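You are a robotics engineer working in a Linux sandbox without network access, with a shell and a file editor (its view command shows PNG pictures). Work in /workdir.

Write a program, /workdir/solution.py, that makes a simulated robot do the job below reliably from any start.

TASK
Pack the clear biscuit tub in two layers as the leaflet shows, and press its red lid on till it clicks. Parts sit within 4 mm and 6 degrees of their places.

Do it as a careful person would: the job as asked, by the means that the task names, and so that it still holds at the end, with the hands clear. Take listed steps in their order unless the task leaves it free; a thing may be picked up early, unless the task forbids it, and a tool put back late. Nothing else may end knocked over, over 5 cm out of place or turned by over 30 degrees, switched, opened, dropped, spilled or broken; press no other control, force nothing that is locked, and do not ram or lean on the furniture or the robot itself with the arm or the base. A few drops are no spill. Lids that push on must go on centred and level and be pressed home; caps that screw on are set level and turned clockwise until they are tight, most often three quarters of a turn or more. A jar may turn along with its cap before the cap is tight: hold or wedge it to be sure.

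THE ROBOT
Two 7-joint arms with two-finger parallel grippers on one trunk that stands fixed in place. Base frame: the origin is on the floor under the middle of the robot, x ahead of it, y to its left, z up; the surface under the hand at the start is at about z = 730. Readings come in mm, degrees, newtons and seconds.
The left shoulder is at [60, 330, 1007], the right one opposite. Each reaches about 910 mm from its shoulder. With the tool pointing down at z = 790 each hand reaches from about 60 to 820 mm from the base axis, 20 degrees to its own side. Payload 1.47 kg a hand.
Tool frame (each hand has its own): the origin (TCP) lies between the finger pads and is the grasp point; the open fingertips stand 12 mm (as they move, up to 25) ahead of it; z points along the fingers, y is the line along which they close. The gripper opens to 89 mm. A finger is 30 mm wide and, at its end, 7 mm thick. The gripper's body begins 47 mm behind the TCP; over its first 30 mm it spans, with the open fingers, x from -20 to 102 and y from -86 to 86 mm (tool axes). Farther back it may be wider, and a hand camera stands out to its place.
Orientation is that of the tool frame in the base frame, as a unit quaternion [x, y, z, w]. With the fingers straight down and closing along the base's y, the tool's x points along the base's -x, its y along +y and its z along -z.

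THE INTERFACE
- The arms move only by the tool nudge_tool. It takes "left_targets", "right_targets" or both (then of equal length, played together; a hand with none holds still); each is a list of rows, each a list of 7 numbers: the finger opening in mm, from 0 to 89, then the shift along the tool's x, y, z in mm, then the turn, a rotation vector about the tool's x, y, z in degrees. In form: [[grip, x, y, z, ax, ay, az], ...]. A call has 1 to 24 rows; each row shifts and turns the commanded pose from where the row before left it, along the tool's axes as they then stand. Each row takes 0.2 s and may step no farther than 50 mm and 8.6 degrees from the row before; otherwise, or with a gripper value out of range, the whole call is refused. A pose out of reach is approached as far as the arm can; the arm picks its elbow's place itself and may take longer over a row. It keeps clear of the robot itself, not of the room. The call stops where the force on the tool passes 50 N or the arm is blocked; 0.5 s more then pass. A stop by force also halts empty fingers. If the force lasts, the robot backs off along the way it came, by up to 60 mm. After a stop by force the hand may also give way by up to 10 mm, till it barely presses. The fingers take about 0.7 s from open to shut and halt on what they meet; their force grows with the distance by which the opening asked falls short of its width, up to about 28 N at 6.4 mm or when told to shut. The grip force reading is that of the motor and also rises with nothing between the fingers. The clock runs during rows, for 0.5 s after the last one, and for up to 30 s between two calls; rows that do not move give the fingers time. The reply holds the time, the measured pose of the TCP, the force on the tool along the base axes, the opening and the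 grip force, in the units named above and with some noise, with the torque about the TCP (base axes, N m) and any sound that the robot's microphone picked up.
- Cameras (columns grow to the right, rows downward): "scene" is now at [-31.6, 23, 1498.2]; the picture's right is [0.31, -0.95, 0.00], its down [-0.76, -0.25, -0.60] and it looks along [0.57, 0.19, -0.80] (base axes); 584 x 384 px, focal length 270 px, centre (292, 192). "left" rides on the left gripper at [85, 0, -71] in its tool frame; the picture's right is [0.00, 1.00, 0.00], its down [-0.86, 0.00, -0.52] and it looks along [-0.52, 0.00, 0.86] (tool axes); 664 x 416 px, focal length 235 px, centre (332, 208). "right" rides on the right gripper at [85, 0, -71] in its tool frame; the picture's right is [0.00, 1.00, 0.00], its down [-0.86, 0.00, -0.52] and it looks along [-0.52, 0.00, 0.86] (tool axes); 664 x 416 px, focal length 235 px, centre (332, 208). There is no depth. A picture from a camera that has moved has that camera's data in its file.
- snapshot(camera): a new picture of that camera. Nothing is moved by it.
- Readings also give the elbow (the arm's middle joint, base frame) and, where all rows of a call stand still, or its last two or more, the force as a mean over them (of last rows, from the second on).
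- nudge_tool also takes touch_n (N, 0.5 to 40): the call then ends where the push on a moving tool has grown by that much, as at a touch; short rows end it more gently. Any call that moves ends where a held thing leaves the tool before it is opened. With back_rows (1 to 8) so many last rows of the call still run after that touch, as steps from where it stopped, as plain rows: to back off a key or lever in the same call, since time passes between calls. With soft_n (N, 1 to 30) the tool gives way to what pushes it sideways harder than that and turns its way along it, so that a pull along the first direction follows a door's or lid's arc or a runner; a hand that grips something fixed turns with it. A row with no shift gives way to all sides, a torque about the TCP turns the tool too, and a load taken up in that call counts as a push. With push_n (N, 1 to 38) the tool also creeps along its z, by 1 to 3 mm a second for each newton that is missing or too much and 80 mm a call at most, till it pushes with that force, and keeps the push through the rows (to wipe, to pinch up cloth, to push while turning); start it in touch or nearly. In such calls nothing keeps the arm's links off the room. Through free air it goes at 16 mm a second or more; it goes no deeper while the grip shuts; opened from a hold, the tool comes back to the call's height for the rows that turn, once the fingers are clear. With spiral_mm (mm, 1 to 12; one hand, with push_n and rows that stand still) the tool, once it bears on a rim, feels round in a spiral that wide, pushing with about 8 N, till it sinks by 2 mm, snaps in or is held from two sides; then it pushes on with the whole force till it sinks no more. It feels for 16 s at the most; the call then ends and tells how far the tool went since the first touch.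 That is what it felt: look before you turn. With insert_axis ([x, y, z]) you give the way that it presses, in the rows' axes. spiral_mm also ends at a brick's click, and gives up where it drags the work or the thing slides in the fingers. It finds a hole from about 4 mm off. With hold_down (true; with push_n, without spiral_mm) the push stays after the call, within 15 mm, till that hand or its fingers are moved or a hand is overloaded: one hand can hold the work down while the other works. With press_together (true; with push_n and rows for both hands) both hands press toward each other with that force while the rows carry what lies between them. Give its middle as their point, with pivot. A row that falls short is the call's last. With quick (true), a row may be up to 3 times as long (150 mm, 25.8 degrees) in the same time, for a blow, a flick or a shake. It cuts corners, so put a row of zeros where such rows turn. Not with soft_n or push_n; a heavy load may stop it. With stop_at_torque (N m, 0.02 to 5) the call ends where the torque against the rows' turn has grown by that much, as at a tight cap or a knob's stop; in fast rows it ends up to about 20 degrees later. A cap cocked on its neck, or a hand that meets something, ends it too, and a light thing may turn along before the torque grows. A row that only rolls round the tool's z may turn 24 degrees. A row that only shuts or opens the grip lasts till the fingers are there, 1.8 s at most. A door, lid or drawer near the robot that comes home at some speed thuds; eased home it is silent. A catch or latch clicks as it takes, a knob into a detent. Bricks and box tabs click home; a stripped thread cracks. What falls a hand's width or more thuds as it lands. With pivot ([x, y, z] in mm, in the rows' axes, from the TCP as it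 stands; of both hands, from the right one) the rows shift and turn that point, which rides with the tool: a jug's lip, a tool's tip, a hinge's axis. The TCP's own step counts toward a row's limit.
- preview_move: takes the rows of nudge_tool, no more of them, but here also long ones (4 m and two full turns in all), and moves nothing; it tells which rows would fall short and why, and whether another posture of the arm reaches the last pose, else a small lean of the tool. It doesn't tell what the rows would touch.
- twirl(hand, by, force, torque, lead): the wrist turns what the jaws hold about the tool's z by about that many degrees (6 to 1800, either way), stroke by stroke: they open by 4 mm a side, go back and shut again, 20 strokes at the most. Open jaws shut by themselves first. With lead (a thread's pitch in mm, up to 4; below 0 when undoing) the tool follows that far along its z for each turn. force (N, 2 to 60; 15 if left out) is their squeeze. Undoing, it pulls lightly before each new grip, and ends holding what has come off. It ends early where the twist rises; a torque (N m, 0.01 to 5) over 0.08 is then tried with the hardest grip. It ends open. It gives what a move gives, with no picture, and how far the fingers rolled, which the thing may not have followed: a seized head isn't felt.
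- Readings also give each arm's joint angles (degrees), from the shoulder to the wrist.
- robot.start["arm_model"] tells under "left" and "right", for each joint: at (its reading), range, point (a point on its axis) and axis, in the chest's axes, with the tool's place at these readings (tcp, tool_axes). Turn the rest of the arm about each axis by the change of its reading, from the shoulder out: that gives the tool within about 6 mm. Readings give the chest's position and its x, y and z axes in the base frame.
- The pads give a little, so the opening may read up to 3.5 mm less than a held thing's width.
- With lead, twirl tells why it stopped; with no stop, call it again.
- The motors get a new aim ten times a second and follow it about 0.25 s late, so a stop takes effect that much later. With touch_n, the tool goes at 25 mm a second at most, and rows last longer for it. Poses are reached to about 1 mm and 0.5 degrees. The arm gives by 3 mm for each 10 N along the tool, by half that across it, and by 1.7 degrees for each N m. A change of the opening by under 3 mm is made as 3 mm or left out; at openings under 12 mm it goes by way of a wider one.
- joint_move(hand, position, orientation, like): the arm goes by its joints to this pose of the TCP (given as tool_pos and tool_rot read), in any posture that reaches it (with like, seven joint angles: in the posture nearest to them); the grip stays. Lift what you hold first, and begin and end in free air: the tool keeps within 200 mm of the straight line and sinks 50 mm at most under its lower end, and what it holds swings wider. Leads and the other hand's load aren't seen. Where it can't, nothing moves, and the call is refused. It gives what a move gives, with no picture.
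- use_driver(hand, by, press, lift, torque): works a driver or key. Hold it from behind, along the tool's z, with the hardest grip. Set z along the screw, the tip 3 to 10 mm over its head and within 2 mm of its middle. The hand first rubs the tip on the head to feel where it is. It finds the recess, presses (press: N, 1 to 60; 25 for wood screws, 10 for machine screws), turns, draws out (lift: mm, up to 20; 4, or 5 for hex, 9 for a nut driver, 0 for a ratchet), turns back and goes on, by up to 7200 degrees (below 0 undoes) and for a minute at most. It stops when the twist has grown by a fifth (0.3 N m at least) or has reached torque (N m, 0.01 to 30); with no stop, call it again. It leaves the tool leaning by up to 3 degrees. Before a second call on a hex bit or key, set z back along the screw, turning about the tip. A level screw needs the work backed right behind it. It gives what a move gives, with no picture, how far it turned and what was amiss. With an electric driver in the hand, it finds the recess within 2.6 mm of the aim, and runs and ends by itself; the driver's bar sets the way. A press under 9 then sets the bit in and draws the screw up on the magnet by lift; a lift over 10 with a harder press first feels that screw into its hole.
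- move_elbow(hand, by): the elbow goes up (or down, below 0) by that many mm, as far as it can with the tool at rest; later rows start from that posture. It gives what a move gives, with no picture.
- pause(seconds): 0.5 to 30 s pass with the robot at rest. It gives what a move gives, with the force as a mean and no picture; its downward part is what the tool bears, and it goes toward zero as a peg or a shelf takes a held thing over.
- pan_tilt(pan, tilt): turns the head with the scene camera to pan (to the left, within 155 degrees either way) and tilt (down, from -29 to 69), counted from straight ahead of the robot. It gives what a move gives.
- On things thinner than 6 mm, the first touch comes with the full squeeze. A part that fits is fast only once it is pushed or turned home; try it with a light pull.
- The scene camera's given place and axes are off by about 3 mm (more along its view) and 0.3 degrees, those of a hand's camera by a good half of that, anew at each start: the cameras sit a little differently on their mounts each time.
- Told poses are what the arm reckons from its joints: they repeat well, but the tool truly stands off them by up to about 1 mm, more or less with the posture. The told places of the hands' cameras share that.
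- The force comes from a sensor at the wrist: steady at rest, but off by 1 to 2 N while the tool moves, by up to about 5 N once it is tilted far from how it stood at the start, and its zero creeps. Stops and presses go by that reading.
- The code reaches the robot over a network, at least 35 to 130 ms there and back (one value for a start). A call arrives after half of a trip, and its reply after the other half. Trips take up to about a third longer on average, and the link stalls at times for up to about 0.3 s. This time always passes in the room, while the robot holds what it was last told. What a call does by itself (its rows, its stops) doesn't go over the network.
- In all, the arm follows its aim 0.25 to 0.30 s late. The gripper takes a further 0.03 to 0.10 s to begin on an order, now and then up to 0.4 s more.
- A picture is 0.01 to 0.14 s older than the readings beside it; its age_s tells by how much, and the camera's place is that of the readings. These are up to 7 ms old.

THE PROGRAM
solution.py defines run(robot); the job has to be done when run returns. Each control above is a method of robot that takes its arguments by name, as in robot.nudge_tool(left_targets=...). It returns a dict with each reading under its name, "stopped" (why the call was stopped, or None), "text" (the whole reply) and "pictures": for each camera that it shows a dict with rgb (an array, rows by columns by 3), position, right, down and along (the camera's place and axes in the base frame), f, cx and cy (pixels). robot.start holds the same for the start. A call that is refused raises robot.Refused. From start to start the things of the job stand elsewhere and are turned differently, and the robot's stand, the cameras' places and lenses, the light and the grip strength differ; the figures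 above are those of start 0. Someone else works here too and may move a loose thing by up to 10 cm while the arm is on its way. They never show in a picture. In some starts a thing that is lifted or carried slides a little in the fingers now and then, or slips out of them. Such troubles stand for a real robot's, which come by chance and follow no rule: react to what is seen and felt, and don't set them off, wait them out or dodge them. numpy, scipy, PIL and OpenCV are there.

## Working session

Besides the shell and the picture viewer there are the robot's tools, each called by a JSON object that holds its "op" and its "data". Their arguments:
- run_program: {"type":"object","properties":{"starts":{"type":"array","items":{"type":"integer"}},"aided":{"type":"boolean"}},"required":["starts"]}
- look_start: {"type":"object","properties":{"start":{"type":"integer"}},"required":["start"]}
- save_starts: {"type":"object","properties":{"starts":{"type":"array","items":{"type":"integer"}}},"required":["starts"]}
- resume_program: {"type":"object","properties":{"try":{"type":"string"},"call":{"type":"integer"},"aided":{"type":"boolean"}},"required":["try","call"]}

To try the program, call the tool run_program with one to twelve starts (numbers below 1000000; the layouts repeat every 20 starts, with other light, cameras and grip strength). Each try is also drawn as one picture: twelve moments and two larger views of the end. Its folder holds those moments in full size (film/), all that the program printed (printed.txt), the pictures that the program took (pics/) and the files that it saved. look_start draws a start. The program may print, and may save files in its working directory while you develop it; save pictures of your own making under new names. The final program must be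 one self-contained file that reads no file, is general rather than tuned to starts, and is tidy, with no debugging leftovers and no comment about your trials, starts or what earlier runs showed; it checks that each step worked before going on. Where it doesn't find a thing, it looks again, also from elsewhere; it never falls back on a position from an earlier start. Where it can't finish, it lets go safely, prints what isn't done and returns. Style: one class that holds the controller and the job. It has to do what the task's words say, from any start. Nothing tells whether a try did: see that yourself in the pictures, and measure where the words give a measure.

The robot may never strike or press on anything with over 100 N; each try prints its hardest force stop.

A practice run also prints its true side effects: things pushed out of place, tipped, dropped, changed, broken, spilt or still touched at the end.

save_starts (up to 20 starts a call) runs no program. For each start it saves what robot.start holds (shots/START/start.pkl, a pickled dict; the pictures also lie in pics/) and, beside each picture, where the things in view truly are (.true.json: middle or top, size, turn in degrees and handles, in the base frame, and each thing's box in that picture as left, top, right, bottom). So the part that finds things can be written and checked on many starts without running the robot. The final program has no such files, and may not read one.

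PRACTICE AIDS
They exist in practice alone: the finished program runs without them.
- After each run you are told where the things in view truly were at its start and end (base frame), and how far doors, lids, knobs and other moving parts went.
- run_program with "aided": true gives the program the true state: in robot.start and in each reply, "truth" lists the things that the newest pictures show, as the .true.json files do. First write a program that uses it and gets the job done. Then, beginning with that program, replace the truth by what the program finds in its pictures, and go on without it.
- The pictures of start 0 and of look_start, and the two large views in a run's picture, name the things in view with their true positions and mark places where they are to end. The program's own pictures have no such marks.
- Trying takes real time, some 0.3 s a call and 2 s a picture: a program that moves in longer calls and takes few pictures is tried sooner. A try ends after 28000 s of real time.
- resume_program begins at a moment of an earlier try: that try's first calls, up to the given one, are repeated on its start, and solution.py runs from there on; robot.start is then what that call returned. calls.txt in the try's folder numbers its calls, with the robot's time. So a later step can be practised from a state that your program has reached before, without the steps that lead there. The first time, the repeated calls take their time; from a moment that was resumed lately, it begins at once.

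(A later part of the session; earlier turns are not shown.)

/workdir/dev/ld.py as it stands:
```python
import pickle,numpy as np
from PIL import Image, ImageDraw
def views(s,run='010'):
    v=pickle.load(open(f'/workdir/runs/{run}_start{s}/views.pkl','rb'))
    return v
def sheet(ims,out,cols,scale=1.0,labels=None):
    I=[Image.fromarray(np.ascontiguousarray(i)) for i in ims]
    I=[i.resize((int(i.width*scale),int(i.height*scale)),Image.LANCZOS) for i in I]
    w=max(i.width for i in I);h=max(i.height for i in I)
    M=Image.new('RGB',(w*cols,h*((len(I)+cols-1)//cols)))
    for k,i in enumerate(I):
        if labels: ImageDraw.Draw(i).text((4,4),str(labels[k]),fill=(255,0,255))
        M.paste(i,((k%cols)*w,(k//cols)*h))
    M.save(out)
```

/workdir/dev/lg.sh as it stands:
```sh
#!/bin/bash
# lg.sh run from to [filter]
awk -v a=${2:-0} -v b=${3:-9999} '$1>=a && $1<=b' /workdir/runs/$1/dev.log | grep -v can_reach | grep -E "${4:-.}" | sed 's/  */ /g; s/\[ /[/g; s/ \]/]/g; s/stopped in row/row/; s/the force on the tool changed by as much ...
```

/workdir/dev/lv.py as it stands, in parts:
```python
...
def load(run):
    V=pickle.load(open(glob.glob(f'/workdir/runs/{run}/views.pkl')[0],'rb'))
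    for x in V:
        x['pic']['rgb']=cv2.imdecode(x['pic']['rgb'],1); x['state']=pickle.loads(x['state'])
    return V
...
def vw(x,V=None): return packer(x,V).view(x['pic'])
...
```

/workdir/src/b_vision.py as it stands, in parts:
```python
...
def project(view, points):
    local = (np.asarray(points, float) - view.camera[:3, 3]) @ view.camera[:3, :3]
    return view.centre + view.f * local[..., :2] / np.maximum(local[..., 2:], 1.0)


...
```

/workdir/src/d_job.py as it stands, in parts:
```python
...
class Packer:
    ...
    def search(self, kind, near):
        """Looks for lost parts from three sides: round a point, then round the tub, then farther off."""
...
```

{"op": "run_program", "data": {"starts": [110,111,301,302,304,306,307,309,310,313,316,319]}}

```text
start 110: the program ran to its end; ended at 388 s after 260 calls; force stops 0; side effects: none; picture: runs/027_start110/film.png
truly, at the start (base frame, mm): biscuit tub middle [678.0, 42.0, 761.0], turned -85.0 degrees; well insert middle [536.0, 211.0, 744.0], turned 7.0 degrees; ribbed insert middle [694.0, 252.0, 741.0], turned -89.0 degrees; pineapple biscuit middle [576.0, -149.0, 745.0], turned 88.0 degrees; pineapple biscuit middle [575.0, -208.0, 745.0], turned 128.0 degrees; pineapple biscuit middle [573.0, -267.0, 745.0], turned 168.0 degrees; pineapple biscuit middle [518.0, -148.0, 745.0], turned -152.0 degrees; pineapple biscuit middle [516.0, -207.0, 745.0], turned -112.0 degrees; pineapple biscuit middle [514.0, -266.0, 745.0], turned -72.0 degrees; cheese stick middle [521.0, 79.0, 741.0], turned -89.0 degrees; cheese stick middle [518.0, 32.0, 741.0], turned -98.0 degrees; cheese stick middle [515.0, -14.0, 741.0], turned -91.0 degrees; cheese stick middle [511.0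, -61.0, 741.0], turned -100.0 degrees; tub lid middle [697.0, -204.0, 747.0], turned -90.0 degrees; biscuit sheet middle [545.0, -208.0, 734.0], turned -92.0 degrees; cheese stick sheet middle [516.0, 9.0, 734.0], turned -94.0 degrees
truly, at the end (base frame, mm): biscuit tub middle [678.0, 41.0, 761.0], turned -85.0 degrees; well insert middle [679.0, 40.0, 748.0], turned 95.0 degrees; ribbed insert middle [679.0, 41.0, 774.0], turned -86.0 degrees; cheese stick middle [675.0, 96.0, 773.0], turned -86.0 degrees; cheese stick middle [678.0, 64.0, 773.0], turned -86.0 degrees; cheese stick middle [683.0, -15.0, 773.0], turned -86.0 degrees; cheese stick middle [681.0, 18.0, 773.0], turned -86.0 degrees; tub lid middle [679.0, 41.0, 803.0], turned -85.0 degrees; measuring cup middle [459.0, 487.0, 750.0], turned -84.0 degrees; measuring cup middle [415.0, 583.0, 750.0], turned -96.0 degrees; measuring cup middle [542.0, 582.0, 750.0], turned -102.0 degrees; six-sided end ring middle [535.0, -580.0, 738.0], turned -90.0 degrees; measuring cup middle [587.0, 485.0, 750.0], turned -90.0 degrees; chilled dough roll middle [537.0, -695.0, 759.0], turned 90.0 degrees; barrel cap middle [600.0, -485.0, 737.0], turned 90.0 degrees; plunger knob middle [622.0, -580.0, 744.0], turned 90.0 degrees
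The tub is packed and its lid has clicked.
calls 260 pics 62 real 446 robot 388.3 click True

start 111: the program ran to its end; ended at 413 s after 259 calls; force stops 0; side effects: none; picture: runs/027_start111/film.png
truly, at the start (base frame, mm): biscuit tub middle [747.0, 184.0, 761.0], turned -95.0 degrees; well insert middle [575.0, 391.0, 744.0], turned -89.0 degrees; ribbed insert middle [761.0, 411.0, 741.0], turned -92.0 degrees; pineapple biscuit middle [644.0, 12.0, 745.0], turned 88.0 degrees; pineapple biscuit middle [642.0, -47.0, 745.0], turned 128.0 degrees; pineapple biscuit middle [640.0, -106.0, 745.0], turned 168.0 degrees; pineapple biscuit middle [585.0, 14.0, 745.0], turned -152.0 degrees; pineapple biscuit middle [583.0, -45.0, 745.0], turned -112.0 degrees; pineapple biscuit middle [581.0, -104.0, 745.0], turned -72.0 degrees; cheese stick middle [609.0, 249.0, 741.0], turned -86.0 degrees; cheese stick middle [608.0, 202.0, 741.0], turned -95.0 degrees; cheese stick middle [607.0, 155.0, 741.0], turned -88.0 degrees; cheese stick middle [607.0, 108.0, 741.0], turned -97.0 degrees; tub lid middle [760.0, -55.0, 747.0], turned -90.0 degrees; measuring cup middle [465.0, 733.0, 750.0], turned -96.0 degrees; measuring cup middle [510.0, 637.0, 750.0], turned -84.0 degrees
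truly, at the end (base frame, mm): biscuit tub middle [749.0, 184.0, 761.0], turned -94.0 degrees; well insert middle [749.0, 186.0, 748.0], turned 86.0 degrees; ribbed insert middle [750.0, 184.0, 774.0], turned -94.0 degrees; tub lid middle [749.0, 184.0, 803.0], turned -94.0 degrees; measuring cup middle [510.0, 637.0, 750.0], turned -84.0 degrees; chilled dough roll middle [587.0, -545.0, 759.0], turned 90.0 degrees; saucer middle [587.0, -545.0, 736.0], turned 90.0 degrees; six-sided end ring middle [585.0, -430.0, 738.0], turned -90.0 degrees; measuring cup middle [637.0, 635.0, 750.0], turned -90.0 degrees; measuring cup middle [592.0, 732.0, 750.0], turned -102.0 degrees; plunger knob middle [672.0, -430.0, 744.0], turned 90.0 degrees; barrel cap middle [650.0, -335.0, 737.0], turned 90.0 degrees; press stand middle [715.0, -610.0, 749.0], turned -90.0 degrees
The tub is packed and its lid has clicked.
calls 259 pics 65 real 484 robot 413.2 click True

start 301: the program ran to its end; ended at 385 s after 250 calls; force stops 0; side effects: none; picture: runs/027_start301/film.png
truly, at the start (base frame, mm): biscuit tub middle [563.0, 7.0, 761.0], turned -94.0 degrees; well insert middle [451.0, 213.0, 744.0], turned 72.0 degrees; ribbed insert middle [607.0, 212.0, 741.0], turned 85.0 degrees; pineapple biscuit middle [470.0, -209.0, 745.0], turned 90.0 degrees; pineapple biscuit middle [470.0, -268.0, 745.0], turned 130.0 degrees; pineapple biscuit middle [471.0, -327.0, 745.0], turned 170.0 degrees; pineapple biscuit middle [411.0, -209.0, 745.0], turned -150.0 degrees; pineapple biscuit middle [411.0, -268.0, 745.0], turned -110.0 degrees; pineapple biscuit middle [412.0, -327.0, 745.0], turned -70.0 degrees; cheese stick middle [428.0,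 53.0, 741.0], turned -84.0 degrees; cheese stick middle [429.0, 6.0, 741.0], turned -93.0 degrees; cheese stick middle [429.0, -41.0, 741.0], turned -86.0 degrees; cheese stick middle [430.0, -88.0, 741.0], turned -95.0 degrees; tub lid middle [586.0, -254.0, 747.0], turned -88.0 degrees; cheese stick sheet middle [429.0, -18.0, 734.0], turned -89.0 degrees; biscuit sheet middle [441.0, -268.0, 734.0], turned -90.0 degrees
truly, at the end (base frame, mm): biscuit tub middle [565.0, 7.0, 761.0], turned -94.0 degrees; well insert middle [566.0, 7.0, 748.0], turned 86.0 degrees; ribbed insert middle [566.0, 7.0, 774.0], turned 86.0 degrees; cheese stick middle [570.0, 63.0, 773.0], turned -94.0 degrees; cheese stick middle [567.0, 30.0, 773.0], turned -95.0 degrees; cheese stick middle [562.0, -49.0, 773.0], turned -94.0 degrees; cheese stick middle [565.0, -17.0, 773.0], turned -94.0 degrees; tub lid middle [565.0, 7.0, 803.0], turned -93.0 degrees; measuring cup middle [442.0, 532.0, 750.0], turned -102.0 degrees; measuring cup middle [315.0, 533.0, 750.0], turned -96.0 degrees; measuring cup middle [359.0, 437.0, 750.0], turned -84.0 degrees; measuring cup middle [487.0, 435.0, 750.0], turned -90.0 degrees; barrel cap middle [500.0, -535.0, 737.0], turned 90.0 degrees; six-sided end ring middle [435.0, -630.0, 738.0], turned -90.0 degrees; measuring cup middle [563.0, 540.0, 750.0], turned -78.0 degrees; plunger knob middle [522.0, -630.0, 744.0], turned 90.0 degrees
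T 4 The left arm keeps its posture: joint_move was refused: it found no way there; nothing moved
The tub is packed and its lid has clicked.
calls 249 pics 65 real 470 robot 384.8 click True

start 302: the program ran to its end; ended at 379 s after 247 calls; force stops 0; side effects: none; picture: runs/027_start302/film.png
truly, at the start (base frame, mm): biscuit tub middle [627.0, 113.0, 761.0], turned 93.0 degrees; well insert middle [484.0, 310.0, 744.0], turned -92.0 degrees; ribbed insert middle [637.0, 340.0, 741.0], turned -104.0 degrees; pineapple biscuit middle [542.0, -80.0, 745.0], turned 88.0 degrees; pineapple biscuit middle [540.0, -139.0, 745.0], turned 128.0 degrees; pineapple biscuit middle [539.0, -198.0, 745.0], turned 168.0 degrees; pineapple biscuit middle [483.0, -78.0, 745.0], turned -152.0 degrees; pineapple biscuit middle [482.0, -137.0, 745.0], turned -112.0 degrees; pineapple biscuit middle [480.0, -196.0, 745.0], turned -72.0 degrees; cheese stick middle [488.0, 178.0, 741.0], turned -81.0 degrees; cheese stick middle [491.0, 131.0, 741.0], turned -90.0 degrees; cheese stick middle [494.0, 84.0, 741.0], turned -83.0 degrees; cheese stick middle [497.0, 37.0, 741.0], turned -92.0 degrees; tub lid middle [660.0, -105.0, 747.0], turned -90.0 degrees; cheese stick sheet middle [493.0, 108.0, 734.0], turned -86.0 degrees; biscuit sheet middle [511.0, -138.0, 734.0], turned -92.0 degrees
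truly, at the end (base frame, mm): biscuit tub middle [628.0, 112.0, 761.0], turned 93.0 degrees; well insert middle [628.0, 111.0, 748.0], turned -87.0 degrees; ribbed insert middle [628.0, 111.0, 774.0], turned 93.0 degrees; cheese stick middle [625.0, 167.0, 773.0], turned -87.0 degrees; cheese stick middle [626.0, 135.0, 773.0], turned -88.0 degrees; cheese stick middle [629.0, 88.0, 773.0], turned -88.0 degrees; cheese stick middle [631.0, 55.0, 773.0], turned -87.0 degrees; tub lid middle [628.0, 112.0, 803.0], turned -87.0 degrees; measuring cup middle [410.0, 587.0, 750.0], turned -84.0 degrees; chilled dough roll middle [487.0, -595.0, 759.0], turned 90.0 degrees; six-sided end ring middle [485.0, -480.0, 738.0], turned -90.0 degrees; measuring cup middle [537.0, 585.0, 750.0], turned -90.0 degrees; saucer middle [487.0, -595.0, 736.0], turned 90.0 degrees; measuring cup middle [365.0, 683.0, 750.0], turned -96.0 degrees; measuring cup middle [492.0, 682.0, 750.0], turned -102.0 degrees; plunger knob middle [572.0, -480.0, 744.0], turned 90.0 degrees
The tub is packed and its lid has clicked.
calls 247 pics 61 real 458 robot 379.1 click True

start 304: the program ran to its end; ended at 383 s after 255 calls; force stops 0; side effects: none; picture: runs/027_start304/film.png
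truly, at the start (base frame, mm): biscuit tub middle [580.0, 49.0, 761.0], turned -75.0 degrees; well insert middle [446.0, 277.0, 744.0], turned -83.0 degrees; ribbed insert middle [593.0, 300.0, 741.0], turned -99.0 degrees; pineapple biscuit middle [478.0, -100.0, 745.0], turned 91.0 degrees; pineapple biscuit middle [479.0, -159.0, 745.0], turned 131.0 degrees; pineapple biscuit middle [480.0, -218.0, 745.0], turned 171.0 degrees; pineapple biscuit middle [419.0, -101.0, 745.0], turned -149.0 degrees; pineapple biscuit middle [420.0, -160.0, 745.0], turned -109.0 degrees; pineapple biscuit middle [422.0, -219.0, 745.0], turned -69.0 degrees; cheese stick middle [431.0, 125.0, 741.0], turned -82.0 degrees; cheese stick middle [434.0, 78.0, 741.0], turned -91.0 degrees; cheese stick middle [436.0, 31.0, 741.0], turned -84.0 degrees; cheese stick middle [439.0, -16.0, 741.0], turned -93.0 degrees; tub lid middle [660.0, -283.0, 747.0], turned -167.0 degrees; cheese stick sheet middle [435.0, 55.0, 734.0], turned -87.0 degrees; biscuit sheet middle [450.0, -160.0, 734.0], turned -89.0 degrees
truly, at the end (base frame, mm): biscuit tub middle [581.0, 52.0, 761.0], turned -75.0 degrees; well insert middle [582.0, 52.0, 748.0], turned -75.0 degrees; ribbed insert middle [582.0, 53.0, 774.0], turned 105.0 degrees; cheese stick middle [588.0, 30.0, 773.0], turned -75.0 degrees; cheese stick middle [568.0, 106.0, 773.0], turned -75.0 degrees; cheese stick middle [576.0, 74.0, 773.0], turned -75.0 degrees; cheese stick middle [597.0, -1.0, 773.0], turned -75.0 degrees; tub lid middle [581.0, 53.0, 803.0], turned -75.0 degrees; measuring cup middle [359.0, 537.0, 750.0], turned -84.0 degrees; six-sided end ring middle [435.0, -530.0, 738.0], turned -90.0 degrees; measuring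 cup middle [487.0, 535.0, 750.0], turned -90.0 degrees; chilled dough roll middle [437.0, -645.0, 759.0], turned 90.0 degrees; measuring cup middle [442.0, 632.0, 750.0], turned -102.0 degrees; plunger knob middle [522.0, -530.0, 744.0], turned 90.0 degrees; measuring cup middle [315.0, 633.0, 750.0], turned -96.0 degrees; barrel cap middle [500.0, -435.0, 737.0], turned 90.0 degrees
T 16 Trouble: the well insert isn't where it was.
The tub is packed and its lid has clicked.
calls 255 pics 68 real 470 robot 382.5 click True

start 306: the program ran to its end; ended at 370 s after 240 calls; force stops 0; side effects: none; picture: runs/027_start306/film.png
truly, at the start (base frame, mm): biscuit tub middle [623.0, 71.0, 761.0], turned -79.0 degrees; well insert middle [510.0, 300.0, 744.0], turned -86.0 degrees; ribbed insert middle [654.0, 302.0, 741.0], turned -84.0 degrees; pineapple biscuit middle [525.0, -134.0, 745.0], turned 86.0 degrees; pineapple biscuit middle [520.0, -193.0, 745.0], turned 126.0 degrees; pineapple biscuit middle [516.0, -252.0, 745.0], turned 166.0 degrees; pineapple biscuit middle [466.0, -130.0, 745.0], turned -154.0 degrees; pineapple biscuit middle [462.0, -188.0, 745.0], turned -114.0 degrees; pineapple biscuit middle [457.0, -247.0, 745.0], turned -74.0 degrees; cheese stick middle [480.0, 106.0, 741.0], turned -83.0 degrees; cheese stick middle [482.0, 59.0, 741.0], turned -92.0 degrees; cheese stick middle [484.0, 12.0, 741.0], turned -85.0 degrees; cheese stick middle [486.0, -35.0, 741.0], turned -94.0 degrees; tub lid middle [668.0, -287.0, 747.0], turned 79.0 degrees; biscuit sheet middle [491.0, -191.0, 734.0], turned -94.0 degrees; cheese stick sheet middle [483.0, 36.0, 734.0], turned -88.0 degrees
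truly, at the end (base frame, mm): biscuit tub middle [624.0, 71.0, 761.0], turned -79.0 degrees; well insert middle [624.0, 70.0, 748.0], turned -79.0 degrees; ribbed insert middle [624.0, 71.0, 774.0], turned -79.0 degrees; cheese stick middle [613.0, 125.0, 773.0], turned -79.0 degrees; cheese stick middle [620.0, 93.0, 773.0], turned -78.0 degrees; cheese stick middle [636.0, 15.0, 773.0], turned -78.0 degrees; cheese stick middle [628.0, 47.0, 773.0], turned -79.0 degrees; tub lid middle [624.0, 71.0, 803.0], turned 101.0 degrees; measuring cup middle [409.0, 537.0, 750.0], turned -84.0 degrees; measuring cup middle [365.0, 633.0, 750.0], turned -96.0 degrees; six-sided end ring middle [485.0, -530.0, 738.0], turned -90.0 degrees; measuring cup middle [537.0, 535.0, 750.0], turned -90.0 degrees; chilled dough roll middle [487.0, -645.0, 759.0], turned 90.0 degrees; measuring cup middle [492.0, 632.0, 750.0], turned -102.0 degrees; saucer middle [487.0, -645.0, 736.0], turned 90.0 degrees; plunger knob middle [572.0, -530.0, 744.0], turned 90.0 degrees
T 38 Trouble: the pineapple biscuit isn't where it was.
The tub is packed and its lid has clicked.
calls 240 pics 65 real 462 robot 370.0 click True

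start 307: the program ran to its end; ended at 368 s after 241 calls; force stops 0; side effects: none; picture: runs/027_start307/film.png
truly, at the start (base frame, mm): biscuit tub middle [634.0, 51.0, 761.0], turned -92.0 degrees; well insert middle [502.0, 282.0, 744.0], turned -101.0 degrees; ribbed insert middle [650.0, 297.0, 741.0], turned -93.0 degrees; pineapple biscuit middle [513.0, -111.0, 745.0], turned 88.0 degrees; pineapple biscuit middle [511.0, -170.0, 745.0], turned 128.0 degrees; pineapple biscuit middle [509.0, -229.0, 745.0], turned 168.0 degrees; pineapple biscuit middle [454.0, -109.0, 745.0], turned -152.0 degrees; pineapple biscuit middle [452.0, -168.0, 745.0], turned -112.0 degrees; pineapple biscuit middle [451.0, -227.0, 745.0], turned -72.0 degrees; cheese stick middle [501.0, 121.0, 741.0], turned -87.0 degrees; cheese stick middle [500.0, 74.0, 741.0], turned -96.0 degrees; cheese stick middle [498.0, 27.0, 741.0], turned -89.0 degrees; cheese stick middle [496.0, -20.0, 741.0], turned -98.0 degrees; tub lid middle [673.0, -197.0, 747.0], turned -68.0 degrees; cheese stick sheet middle [499.0, 50.0, 734.0], turned -92.0 degrees; biscuit sheet middle [482.0, -169.0, 734.0], turned -92.0 degrees
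truly, at the end (base frame, mm): biscuit tub middle [635.0, 51.0, 761.0], turned -92.0 degrees; well insert middle [636.0, 50.0, 748.0], turned -92.0 degrees; ribbed insert middle [636.0, 50.0, 774.0], turned -92.0 degrees; cheese stick middle [638.0, 105.0, 773.0], turned -92.0 degrees; cheese stick middle [637.0, 73.0, 773.0], turned -92.0 degrees; cheese stick middle [634.0, 26.0, 773.0], turned -92.0 degrees; cheese stick middle [634.0, -7.0, 773.0], turned -92.0 degrees; tub lid middle [635.0, 51.0, 803.0], turned 88.0 degrees; measuring cup middle [409.0, 537.0, 750.0], turned -84.0 degrees; measuring cup middle [365.0, 633.0, 750.0], turned -96.0 degrees; six-sided end ring middle [485.0, -530.0, 738.0], turned -90.0 degrees; measuring cup middle [537.0, 535.0, 750.0], turned -90.0 degrees; chilled dough roll middle [487.0, -645.0, 759.0], turned 90.0 degrees; measuring cup middle [492.0, 632.0, 750.0], turned -102.0 degrees; saucer middle [487.0, -645.0, 736.0], turned 90.0 degrees; plunger knob middle [572.0, -530.0, 744.0], turned 90.0 degrees
The tub is packed and its lid has clicked.
calls 241 pics 61 real 457 robot 367.8 click True

start 309: the program ran to its end; ended at 401 s after 255 calls; force stops 0; side effects: none; picture: runs/027_start309/film.png
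truly, at the start (base frame, mm): biscuit tub middle [624.0, 190.0, 761.0], turned -85.0 degrees; well insert middle [493.0, 412.0, 744.0], turned -74.0 degrees; ribbed insert middle [637.0, 379.0, 741.0], turned -90.0 degrees; pineapple biscuit middle [541.0, -4.0, 745.0], turned 87.0 degrees; pineapple biscuit middle [537.0, -63.0, 745.0], turned 127.0 degrees; pineapple biscuit middle [534.0, -122.0, 745.0], turned 167.0 degrees; pineapple biscuit middle [482.0, -1.0, 745.0], turned -153.0 degrees; pineapple biscuit middle [478.0, -60.0, 745.0], turned -113.0 degrees; pineapple biscuit middle [475.0, -119.0, 745.0], turned -73.0 degrees; cheese stick middle [461.0, 260.0, 741.0], turned -83.0 degrees; cheese stick middle [463.0, 213.0, 741.0], turned -92.0 degrees; cheese stick middle [464.0, 166.0, 741.0], turned -85.0 degrees; cheese stick middle [466.0, 119.0, 741.0], turned -94.0 degrees; tub lid middle [655.0, -47.0, 747.0], turned -91.0 degrees; biscuit sheet middle [508.0, -62.0, 734.0], turned -93.0 degrees; cheese stick sheet middle [464.0, 189.0, 734.0], turned -88.0 degrees
truly, at the end (base frame, mm): biscuit tub middle [625.0, 190.0, 761.0], turned -85.0 degrees; well insert middle [625.0, 190.0, 748.0], turned -85.0 degrees; ribbed insert middle [625.0, 189.0, 774.0], turned 95.0 degrees; tub lid middle [625.0, 190.0, 803.0], turned -85.0 degrees; chilled dough roll middle [487.0, -545.0, 759.0], turned 90.0 degrees; measuring cup middle [410.0, 637.0, 750.0], turned -84.0 degrees; saucer middle [487.0, -545.0, 736.0], turned 90.0 degrees; six-sided end ring middle [485.0, -430.0, 738.0], turned -90.0 degrees; measuring cup middle [537.0, 635.0, 750.0], turned -90.0 degrees; plunger knob middle [572.0, -430.0, 744.0], turned 90.0 degrees; measuring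 cup middle [365.0, 733.0, 750.0], turned -96.0 degrees; measuring cup middle [492.0, 732.0, 750.0], turned -102.0 degrees; press stand middle [615.0, -610.0, 749.0], turned -90.0 degrees; barrel cap middle [550.0, -335.0, 737.0], turned 90.0 degrees; plunger middle [650.0, -430.0, 776.0], turned 90.0 degrees; press barrel middle [650.0, -345.0, 780.0], turned 90.0 degrees
T 63 Trouble: the pineapple biscuit isn't where it was.
The tub is packed and its lid has clicked.
calls 255 pics 67 real 489 robot 401.2 click True

start 310: the program ran to its end; ended at 388 s after 259 calls; force stops 0; side effects: none; picture: runs/027_start310/film.png
truly, at the start (base frame, mm): biscuit tub middle [678.0, 42.0, 761.0], turned -85.0 degrees; well insert middle [536.0, 211.0, 744.0], turned 7.0 degrees; ribbed insert middle [694.0, 252.0, 741.0], turned -89.0 degrees; pineapple biscuit middle [576.0, -149.0, 745.0], turned 88.0 degrees; pineapple biscuit middle [575.0, -208.0, 745.0], turned 128.0 degrees; pineapple biscuit middle [573.0, -267.0, 745.0], turned 168.0 degrees; pineapple biscuit middle [518.0, -148.0, 745.0], turned -152.0 degrees; pineapple biscuit middle [516.0, -207.0, 745.0], turned -112.0 degrees; pineapple biscuit middle [514.0, -266.0, 745.0], turned -72.0 degrees; cheese stick middle [521.0, 79.0, 741.0], turned -89.0 degrees; cheese stick middle [518.0, 32.0, 741.0], turned -98.0 degrees; cheese stick middle [515.0, -14.0, 741.0], turned -91.0 degrees; cheese stick middle [511.0, -61.0, 741.0], turned -100.0 degrees; tub lid middle [697.0, -204.0, 747.0], turned -90.0 degrees; biscuit sheet middle [545.0, -208.0, 734.0], turned -92.0 degrees; cheese stick sheet middle [516.0, 9.0, 734.0], turned -94.0 degrees
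truly, at the end (base frame, mm): biscuit tub middle [679.0, 42.0, 761.0], turned -86.0 degrees; well insert middle [680.0, 43.0, 748.0], turned 94.0 degrees; ribbed insert middle [680.0, 42.0, 774.0], turned -86.0 degrees; cheese stick middle [676.0, 97.0, 773.0], turned -85.0 degrees; cheese stick middle [678.0, 65.0, 773.0], turned -85.0 degrees; cheese stick middle [684.0, -14.0, 773.0], turned -86.0 degrees; cheese stick middle [682.0, 19.0, 773.0], turned -86.0 degrees; tub lid middle [679.0, 43.0, 803.0], turned -86.0 degrees; measuring cup middle [459.0, 487.0, 750.0], turned -84.0 degrees; measuring cup middle [415.0, 583.0, 750.0], turned -96.0 degrees; measuring cup middle [542.0, 582.0, 750.0], turned -102.0 degrees; six-sided end ring middle [535.0, -580.0, 738.0], turned -90.0 degrees; measuring cup middle [587.0, 485.0, 750.0], turned -90.0 degrees; chilled dough roll middle [537.0, -695.0, 759.0], turned 90.0 degrees; barrel cap middle [600.0, -485.0, 737.0], turned 90.0 degrees; plunger knob middle [622.0, -580.0, 744.0], turned 90.0 degrees
The tub is packed and its lid has clicked.
calls 259 pics 62 real 442 robot 387.6 click True

start 313: the program ran to its end; ended at 401 s after 259 calls; force stops 0; side effects: none; picture: runs/027_start313/film.png
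truly, at the start (base frame, mm): biscuit tub middle [751.0, 154.0, 761.0], turned 94.0 degrees; well insert middle [612.0, 410.0, 744.0], turned -92.0 degrees; ribbed insert middle [754.0, 381.0, 741.0], turned -92.0 degrees; pineapple biscuit middle [636.0, -12.0, 745.0], turned 85.0 degrees; pineapple biscuit middle [630.0, -71.0, 745.0], turned 125.0 degrees; pineapple biscuit middle [625.0, -130.0, 745.0], turned 165.0 degrees; pineapple biscuit middle [577.0, -7.0, 745.0], turned -155.0 degrees; pineapple biscuit middle [572.0, -66.0, 745.0], turned -115.0 degrees; pineapple biscuit middle [567.0, -125.0, 745.0], turned -75.0 degrees; cheese stick middle [581.0, 240.0, 741.0], turned -78.0 degrees; cheese stick middle [587.0, 194.0, 741.0], turned -87.0 degrees; cheese stick middle [592.0, 147.0, 741.0], turned -80.0 degrees; cheese stick middle [598.0, 100.0, 741.0], turned -89.0 degrees; tub lid middle [760.0, -55.0, 747.0], turned -90.0 degrees; biscuit sheet middle [601.0, -69.0, 734.0], turned -95.0 degrees; cheese stick sheet middle [590.0, 170.0, 734.0], turned -83.0 degrees
truly, at the end (base frame, mm): biscuit tub middle [752.0, 151.0, 761.0], turned 94.0 degrees; well insert middle [753.0, 152.0, 748.0], turned 94.0 degrees; ribbed insert middle [752.0, 151.0, 774.0], turned -86.0 degrees; tub lid middle [752.0, 151.0, 803.0], turned -86.0 degrees; measuring cup middle [509.0, 637.0, 750.0], turned -84.0 degrees; chilled dough roll middle [587.0, -545.0, 759.0], turned 90.0 degrees; saucer middle [587.0, -545.0, 736.0], turned 90.0 degrees; measuring cup middle [464.0, 733.0, 750.0], turned -96.0 degrees; six-sided end ring middle [585.0, -430.0, 738.0], turned -90.0 degrees; measuring cup middle [637.0, 635.0, 750.0], turned -90.0 degrees; measuring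 cup middle [592.0, 732.0, 750.0], turned -102.0 degrees; plunger knob middle [672.0, -430.0, 744.0], turned 90.0 degrees; barrel cap middle [650.0, -335.0, 737.0], turned 90.0 degrees; press stand middle [715.0, -610.0, 749.0], turned -90.0 degrees
The tub is packed and its lid has clicked.
calls 259 pics 63 real 476 robot 401.4 click True

start 316: the program ran to its end; ended at 384 s after 238 calls; force stops 0; side effects: none; picture: runs/027_start316/film.png
truly, at the start (base frame, mm): biscuit tub middle [640.0, 84.0, 761.0], turned -97.0 degrees; well insert middle [483.0, 304.0, 744.0], turned -109.0 degrees; ribbed insert middle [644.0, 296.0, 741.0], turned -101.0 degrees; pineapple biscuit middle [545.0, -135.0, 745.0], turned 89.0 degrees; pineapple biscuit middle [543.0, -194.0, 745.0], turned 129.0 degrees; pineapple biscuit middle [542.0, -253.0, 745.0], turned 169.0 degrees; pineapple biscuit middle [486.0, -134.0, 745.0], turned -151.0 degrees; pineapple biscuit middle [485.0, -193.0, 745.0], turned -111.0 degrees; pineapple biscuit middle [483.0, -252.0, 745.0], turned -71.0 degrees; cheese stick middle [465.0, 156.0, 741.0], turned -82.0 degrees; cheese stick middle [467.0, 109.0, 741.0], turned -91.0 degrees; cheese stick middle [470.0, 62.0, 741.0], turned -84.0 degrees; cheese stick middle [473.0, 15.0, 741.0], turned -93.0 degrees; tub lid middle [658.0, -167.0, 747.0], turned -89.0 degrees; biscuit sheet middle [514.0, -194.0, 734.0], turned -91.0 degrees; cheese stick sheet middle [469.0, 85.0, 734.0], turned -87.0 degrees
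truly, at the end (base frame, mm): biscuit tub middle [641.0, 85.0, 761.0], turned -96.0 degrees; well insert middle [642.0, 84.0, 748.0], turned -97.0 degrees; ribbed insert middle [641.0, 85.0, 774.0], turned 84.0 degrees; cheese stick middle [639.0, 61.0, 773.0], turned -97.0 degrees; cheese stick middle [648.0, 141.0, 773.0], turned -96.0 degrees; cheese stick middle [644.0, 107.0, 773.0], turned -96.0 degrees; cheese stick middle [634.0, 28.0, 773.0], turned -96.0 degrees; tub lid middle [641.0, 84.0, 803.0], turned -96.0 degrees; measuring cup middle [409.0, 537.0, 750.0], turned -84.0 degrees; measuring cup middle [365.0, 633.0, 750.0], turned -96.0 degrees; six-sided end ring middle [485.0, -530.0, 738.0], turned -90.0 degrees; measuring cup middle [537.0, 535.0, 750.0], turned -90.0 degrees; chilled dough roll middle [487.0, -645.0, 759.0], turned 90.0 degrees; measuring cup middle [492.0, 632.0, 750.0], turned -102.0 degrees; saucer middle [487.0, -645.0, 736.0], turned 90.0 degrees; plunger knob middle [572.0, -530.0, 744.0], turned 90.0 degrees
The tub is packed and its lid has clicked.
calls 238 pics 61 real 439 robot 383.6 click True

start 319: the program ran to its end; ended at 379 s after 235 calls; force stops 0; side effects: none; picture: runs/027_start319/film.png
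truly, at the start (base frame, mm): biscuit tub middle [562.0, -62.0, 761.0], turned -92.0 degrees; well insert middle [448.0, 188.0, 744.0], turned -93.0 degrees; ribbed insert middle [584.0, 188.0, 741.0], turned -87.0 degrees; pineapple biscuit middle [463.0, -209.0, 745.0], turned 91.0 degrees; pineapple biscuit middle [463.0, -268.0, 745.0], turned 131.0 degrees; pineapple biscuit middle [464.0, -327.0, 745.0], turned 171.0 degrees; pineapple biscuit middle [404.0, -210.0, 745.0], turned -149.0 degrees; pineapple biscuit middle [405.0, -269.0, 745.0], turned -109.0 degrees; pineapple biscuit middle [405.0, -328.0, 745.0], turned -69.0 degrees; cheese stick middle [416.0, 53.0, 741.0], turned -77.0 degrees; cheese stick middle [422.0, 7.0, 741.0], turned -86.0 degrees; cheese stick middle [428.0, -40.0, 741.0], turned -79.0 degrees; cheese stick middle [435.0, -87.0, 741.0], turned -88.0 degrees; tub lid middle [616.0, -262.0, 747.0], turned -97.0 degrees; biscuit sheet middle [434.0, -269.0, 734.0], turned -89.0 degrees; cheese stick sheet middle [425.0, -17.0, 734.0], turned -82.0 degrees
truly, at the end (base frame, mm): biscuit tub middle [562.0, -62.0, 761.0], turned -93.0 degrees; well insert middle [563.0, -61.0, 748.0], turned -93.0 degrees; ribbed insert middle [562.0, -63.0, 774.0], turned -93.0 degrees; cheese stick middle [561.0, -86.0, 773.0], turned -93.0 degrees; cheese stick middle [563.0, -41.0, 773.0], turned -92.0 degrees; cheese stick middle [565.0, -7.0, 773.0], turned -92.0 degrees; cheese stick middle [560.0, -120.0, 773.0], turned -93.0 degrees; tub lid middle [562.0, -61.0, 803.0], turned -93.0 degrees; measuring cup middle [442.0, 532.0, 750.0], turned -102.0 degrees; measuring cup middle [315.0, 533.0, 750.0], turned -96.0 degrees; measuring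 cup middle [359.0, 437.0, 750.0], turned -84.0 degrees; measuring cup middle [487.0, 435.0, 750.0], turned -90.0 degrees; barrel cap middle [500.0, -535.0, 737.0], turned 90.0 degrees; six-sided end ring middle [435.0, -630.0, 738.0], turned -90.0 degrees; measuring cup middle [563.0, 540.0, 750.0], turned -78.0 degrees; plunger knob middle [522.0, -630.0, 744.0], turned 90.0 degrees
The tub is packed and its lid has clicked.
calls 235 pics 61 real 429 robot 378.9 click True
```

```bash
cd /workdir && cat > /tmp/t2.py <<'EOF'
exec(open('/workdir/dev/lv.py').read().split("if __name__")[0])
V=load('027_start316')
for i,x in enumerate(V):
    if 'inspect' in x['where'] or i in(0,1,2,3): print(i,x['where'][:4])
idx=[i for i,x in enumerate(V) if 'inspect' in x['where']]
ims=[cv2.resize(V[i]['pic']['rgb'][::-1,::-1][60:330,140:524],None,fx=1.7,fy=1.7,interpolation=cv2.INTER_CUBIC) for i in idx[:2]]
sheet(ims,'/tmp/m.png',2,1.0,idx[:2])
EOF
python3 /tmp/t2.py; ls start0/pics shots | head -30; ls pics | head
```

```text
0 ['snap', 'calibrate', 'survey', 'do_job']
1 ['snap', 'calibrate', 'survey', 'do_job']
2 ['snap', 'look', 'look_at', 'survey']
3 ['snap', 'look', 'look_at', 'find_base']
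33 ['snap', 'look', 'look_at', 'inspect']
55 ['snap', 'look', 'look_at', 'inspect']
shots:
0
1
10
11
12
13
14
15
16
17
18
19
2
3
4
5
6
7
8
9

start0/pics:
000_left.json
000_left.png
000_right.json
000_right.png
000_scene.json
000_scene.png
```

View /tmp/m.png

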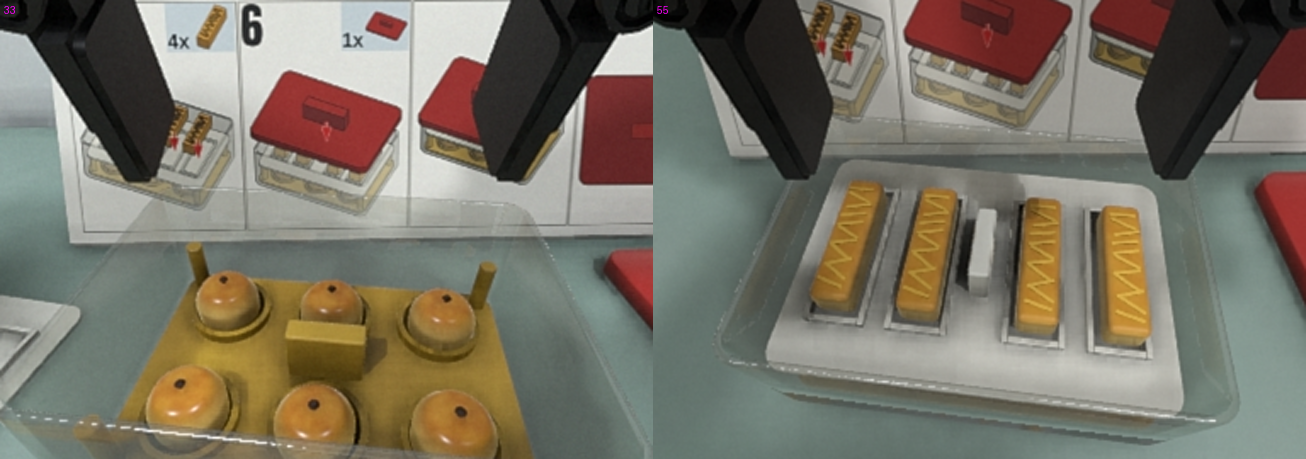

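```bash
cd /workdir && dev/lg.sh 024_start110 12 26; sed -n 17,24p runs/024_start110/calls.txt | cut -c1-300; python3 - <<'EOF'
import glob,re,numpy as np
# in-hand slides of plates and lid in all unaided runs
for d in sorted(glob.glob('/workdir/runs/02[467]_*')):
    L=open(d+'/dev.log').read().splitlines(); out=[]; kind=None; first=None
    for l in L:
        m=re.search(r'choose_plan == (\w+)',l)
        if m: kind=m.group(1); first=None
        m=re.search(r'see_held \[(.*)\]',l)
        if m:
            v=np.array(m.group(1).split(),float); ref={'wells':36.5,'ribs':37,'lid':None}.get(kind)
            out.append((kind,v[2]))
    by={}
    for k,z in out: by.setdefault(k,[]).append(z)
    print(d[-12:],{k:(min(v),max(v)) for k,v in by.items() if max(v)-min(v)>3.2 or (k in('wells','ribs') and max(v)>40)})
EOF
```

```text
12 choose_plan == wells [535.3 211.1 730.] left w10 take [6.8 -5. 0.] put [94.7 -5. -0.] cost 0.7 q [-10 58 61 68 -49 79 -134]
14 snap 4 l [537.2 211.1 832.8] [6.8 -5. 0.3]
14 fit wells 1 [535.4 210.4 730.] y6.8 t0.0 sh 0.96/0.95 vis 0.79 dbt 0.10 
15 align [-0.1 0. 0.2 -0.2 0.4 -0.]
16 snap 5 l [536.7 210.5 790.2] [6.8 -4.6 -0.2]
16 fit wells 1 [535.6 210.4 730.] y6.7 t0.0 sh 0.96/0.94 vis 0.82 dbt 0.08 
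16 fit wells 2 [535.6 210.4 729.9] y6.8 t0.0 sh 0.96/0.94 vis 0.80 dbt 0.07 
16 fit wells 2 [535.5 210.4 730.] y6.8 t0.0 sh 0.96/0.94 vis 0.80 dbt 0.07 
16 align [-0.4 0. 2.1 -0.2 0.4 0.]
17 lower h 0.2 xy [-0.4 0.1] F [-0.2, 0.0, -0.3] M [0.01, 0.0, 0.0]
18 set_grip 0.0 -> 9.9 21.0
19 ! [662.5 72.6 840.4] F [-0.1, 0.1, -0.3] M [-0.01, -0.02, 0.01] open 0.0 row 15 (left hand): the held thing left the tool; the commanded pose is now the measured one 
19 TROUBLE the well insert slipped out of the fingers
21 snap 6 l [676.9 42.4 850.3] [0.1 10. -0.]
21 fit wells 1 [681.6 40.3 734.] y-85.2 t0.0 sh 0.02/0.01 vis 1.00 dbt 1.28 
21 fit tub 1 [673.2 41.6 730.] y-87.6 t0.0 sh 0.07/0.06 vis 0.97 dbt 0.55 
21 locate tub 1 [(747, -18, 730, 0.66)]
23 snap 7 l [732.3 7.1 879.5] [-0.1 19.9 0.4]
23 fit tub 1 [747.5 -18.3 730.] y89.2 t0.0 sh 0.52/0.17 vis 1.00 dbt 0.36 
25 snap 8 l [657.4 72.1 879.7] [-0.1 0. -0.3]
25 fit wells 1 [681.4 44.2 734.] y-86.7 t0.0 sh 0.02/0.00 vis 1.00 dbt 4.00 
25 fit tub 1 [670.9 42.9 730.] y-84.4 t0.0 sh 0.18/0.11 vis 0.97 dbt 0.50 
25 locate tub 2 [(747, -17, 730, 0.69), (772, 7, 730, 0.56)]
17 30.1 s nudge_tool
18 31.4 s nudge_tool
19 35.1 s nudge_tool
20 39.5 s nudge_tool
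21 39.6 s snapshot
22 41.5 s nudge_tool
23 41.6 s snapshot
24 43.5 s nudge_tool
024_start101 {}
024_start102 {}
024_start104 {}
024_start106 {}
024_start107 {}
024_start109 {}
024_start110 {}
024_start111 {}
024_start113 {'stick': (np.float64(27.0), np.float64(33.7))}
024_start116 {}
024_start119 {}
024_start125 {}
026_start200 {'stick': (np.float64(27.2), np.float64(30.9))}
026_start203 {}
026_start208 {}
026_start212 {}
026_start214 {}
026_start215 {}
026_start217 {}
026_start218 {}
026_start230 {'wells': (np.float64(36.5), np.float64(41.6))}
026_start231 {}
026_start233 {'wells': (np.float64(41.2), np.float64(41.2)), 'ribs': (np.float64(37.1), np.float64(42.6)), 'stick': (np.float64(27.5), np.float64(33.0))}
026_start245 {}
027_start110 {}
027_start111 {}
027_start301 {}
027_start302 {}
027_start304 {}
027_start306 {}
027_start307 {}
027_start309 {}
027_start310 {}
027_start313 {'biscuit': (np.float64(29.9), np.float64(33.2)), 'stick': (np.float64(27.3), np.float64(34.4))}
027_start316 {}
027_start319 {}
```

```bash
cd /workdir && cat > /tmp/t3.py <<'EOF'
exec(open('/workdir/dev/lv.py').read().split("if __name__")[0])
ims=[];lab=[]
for run,i0,p in [('025_start1',29,(546,-18,750)),('025_start2',69,(564,14,737)),('025_start6',29,(541,23,744)),('025_start9',41,(540,177,741))]:
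    V=load(run); n=0
    for i in range(i0,i0+12):
        v=vw(V[i],V); u=project(v,np.array(p,float)); 
        if 50<u[0]<610 and 45<u[1]<370 and v.seen[int(u[1]),int(u[0])]:
            c=V[i]['pic']['rgb'][int(u[1])-45:int(u[1])+45,int(u[0])-50:int(u[0])+50][::-1,::-1]
            ims.append(cv2.resize(c,None,fx=3,fy=3,interpolation=cv2.INTER_CUBIC)); lab.append(i); n+=1
            if n==4: break
    while n<4: ims.append(np.zeros((270,300,3),np.uint8)); lab.append(0); n+=1
sheet(ims,'/tmp/m.png',4,1.0,lab)
EOF
python3 /tmp/t3.py; dev/lg.sh 025_start2 250 275 'snap|fallen|locate|TROUBLE|search' | head -30
```

```text
251 TROUBLE the cheese stick slipped out of the fingers
253 snap 69 l [627.1 112.3 850.2] [-0.3 0. -0.1]
255 snap 70 l [628.6 89.1 900.1] [0.3 -0.1 0.]
255 locate stick 2 [(644, 144, 734, 0.89), (649, 50, 734, 0.87)]
257 snap 71 l [598.3 179.8 929.7] [-0.1 0.1 0.1]
257 locate stick 1 [(642, 127, 734, 0.87)]
259 snap 72 l [597.9 -0.9 930.2] [-0.2 -0. 0.]
259 locate stick 1 [(648, 65, 734, 0.87)]
259 fallen stick [628.1 55.6 773.2] y3.3 t12.7 patch 0.80 sh 0.00/0.00 ERR [-2.9 0.6 7.2] 1.3 tilt 0
261 snap 73 l [627.3 112.5 900.3] [0.3 -0. 0.]
261 locate stick 2 [(650, 45, 734, 0.91), (642, 180, 734, 0.89)]
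263 snap 74 l [596.8 201.6 929.6] [-0.1 -0.2 0.1]
263 locate stick 2 [(644, 164, 734, 0.89), (647, 124, 734, 0.73)]
265 snap 75 l [597.4 22.5 930.3] [-0.2 0.1 0.]
265 locate stick 0 []
265 fallen stick [629.1 55.2 771.7] y4.2 t17.9 patch 0.81 sh 0.00/0.00 ERR [-1.9 0.2 5.7] 2.2 tilt 0
267 snap 76 l [476.6 111.9 899.3] [0.2 -0. -0.3]
267 locate stick 2 [(665, 45, 734, 0.85), (658, 180, 734, 0.8)]
269 snap 77 l [447.9 202.1 931.3] [0.2 0.1 -0.]
269 locate stick 2 [(661, 123, 734, 0.88), (658, 163, 734, 0.87)]
271 snap 78 l [445.3 21.8 928.8] [-0.2 -0. 0.1]
271 locate stick 1 [(665, 61, 734, 0.72)]
271 fallen stick [624.7 133.3 769.8] y0.2 t31.8 patch 0.63 sh 0.00/0.00 ERR [-1.3 -0.7 3.8] -1.8 tilt 0
273 snap 79 l [547.6 -128. 899.9] [-0.1 9.8 0.]
273 locate stick 0 []
275 snap 80 l [516.1 -38. 930.6] [-0.1 0.3 0.1]
275 locate stick 0 []
```

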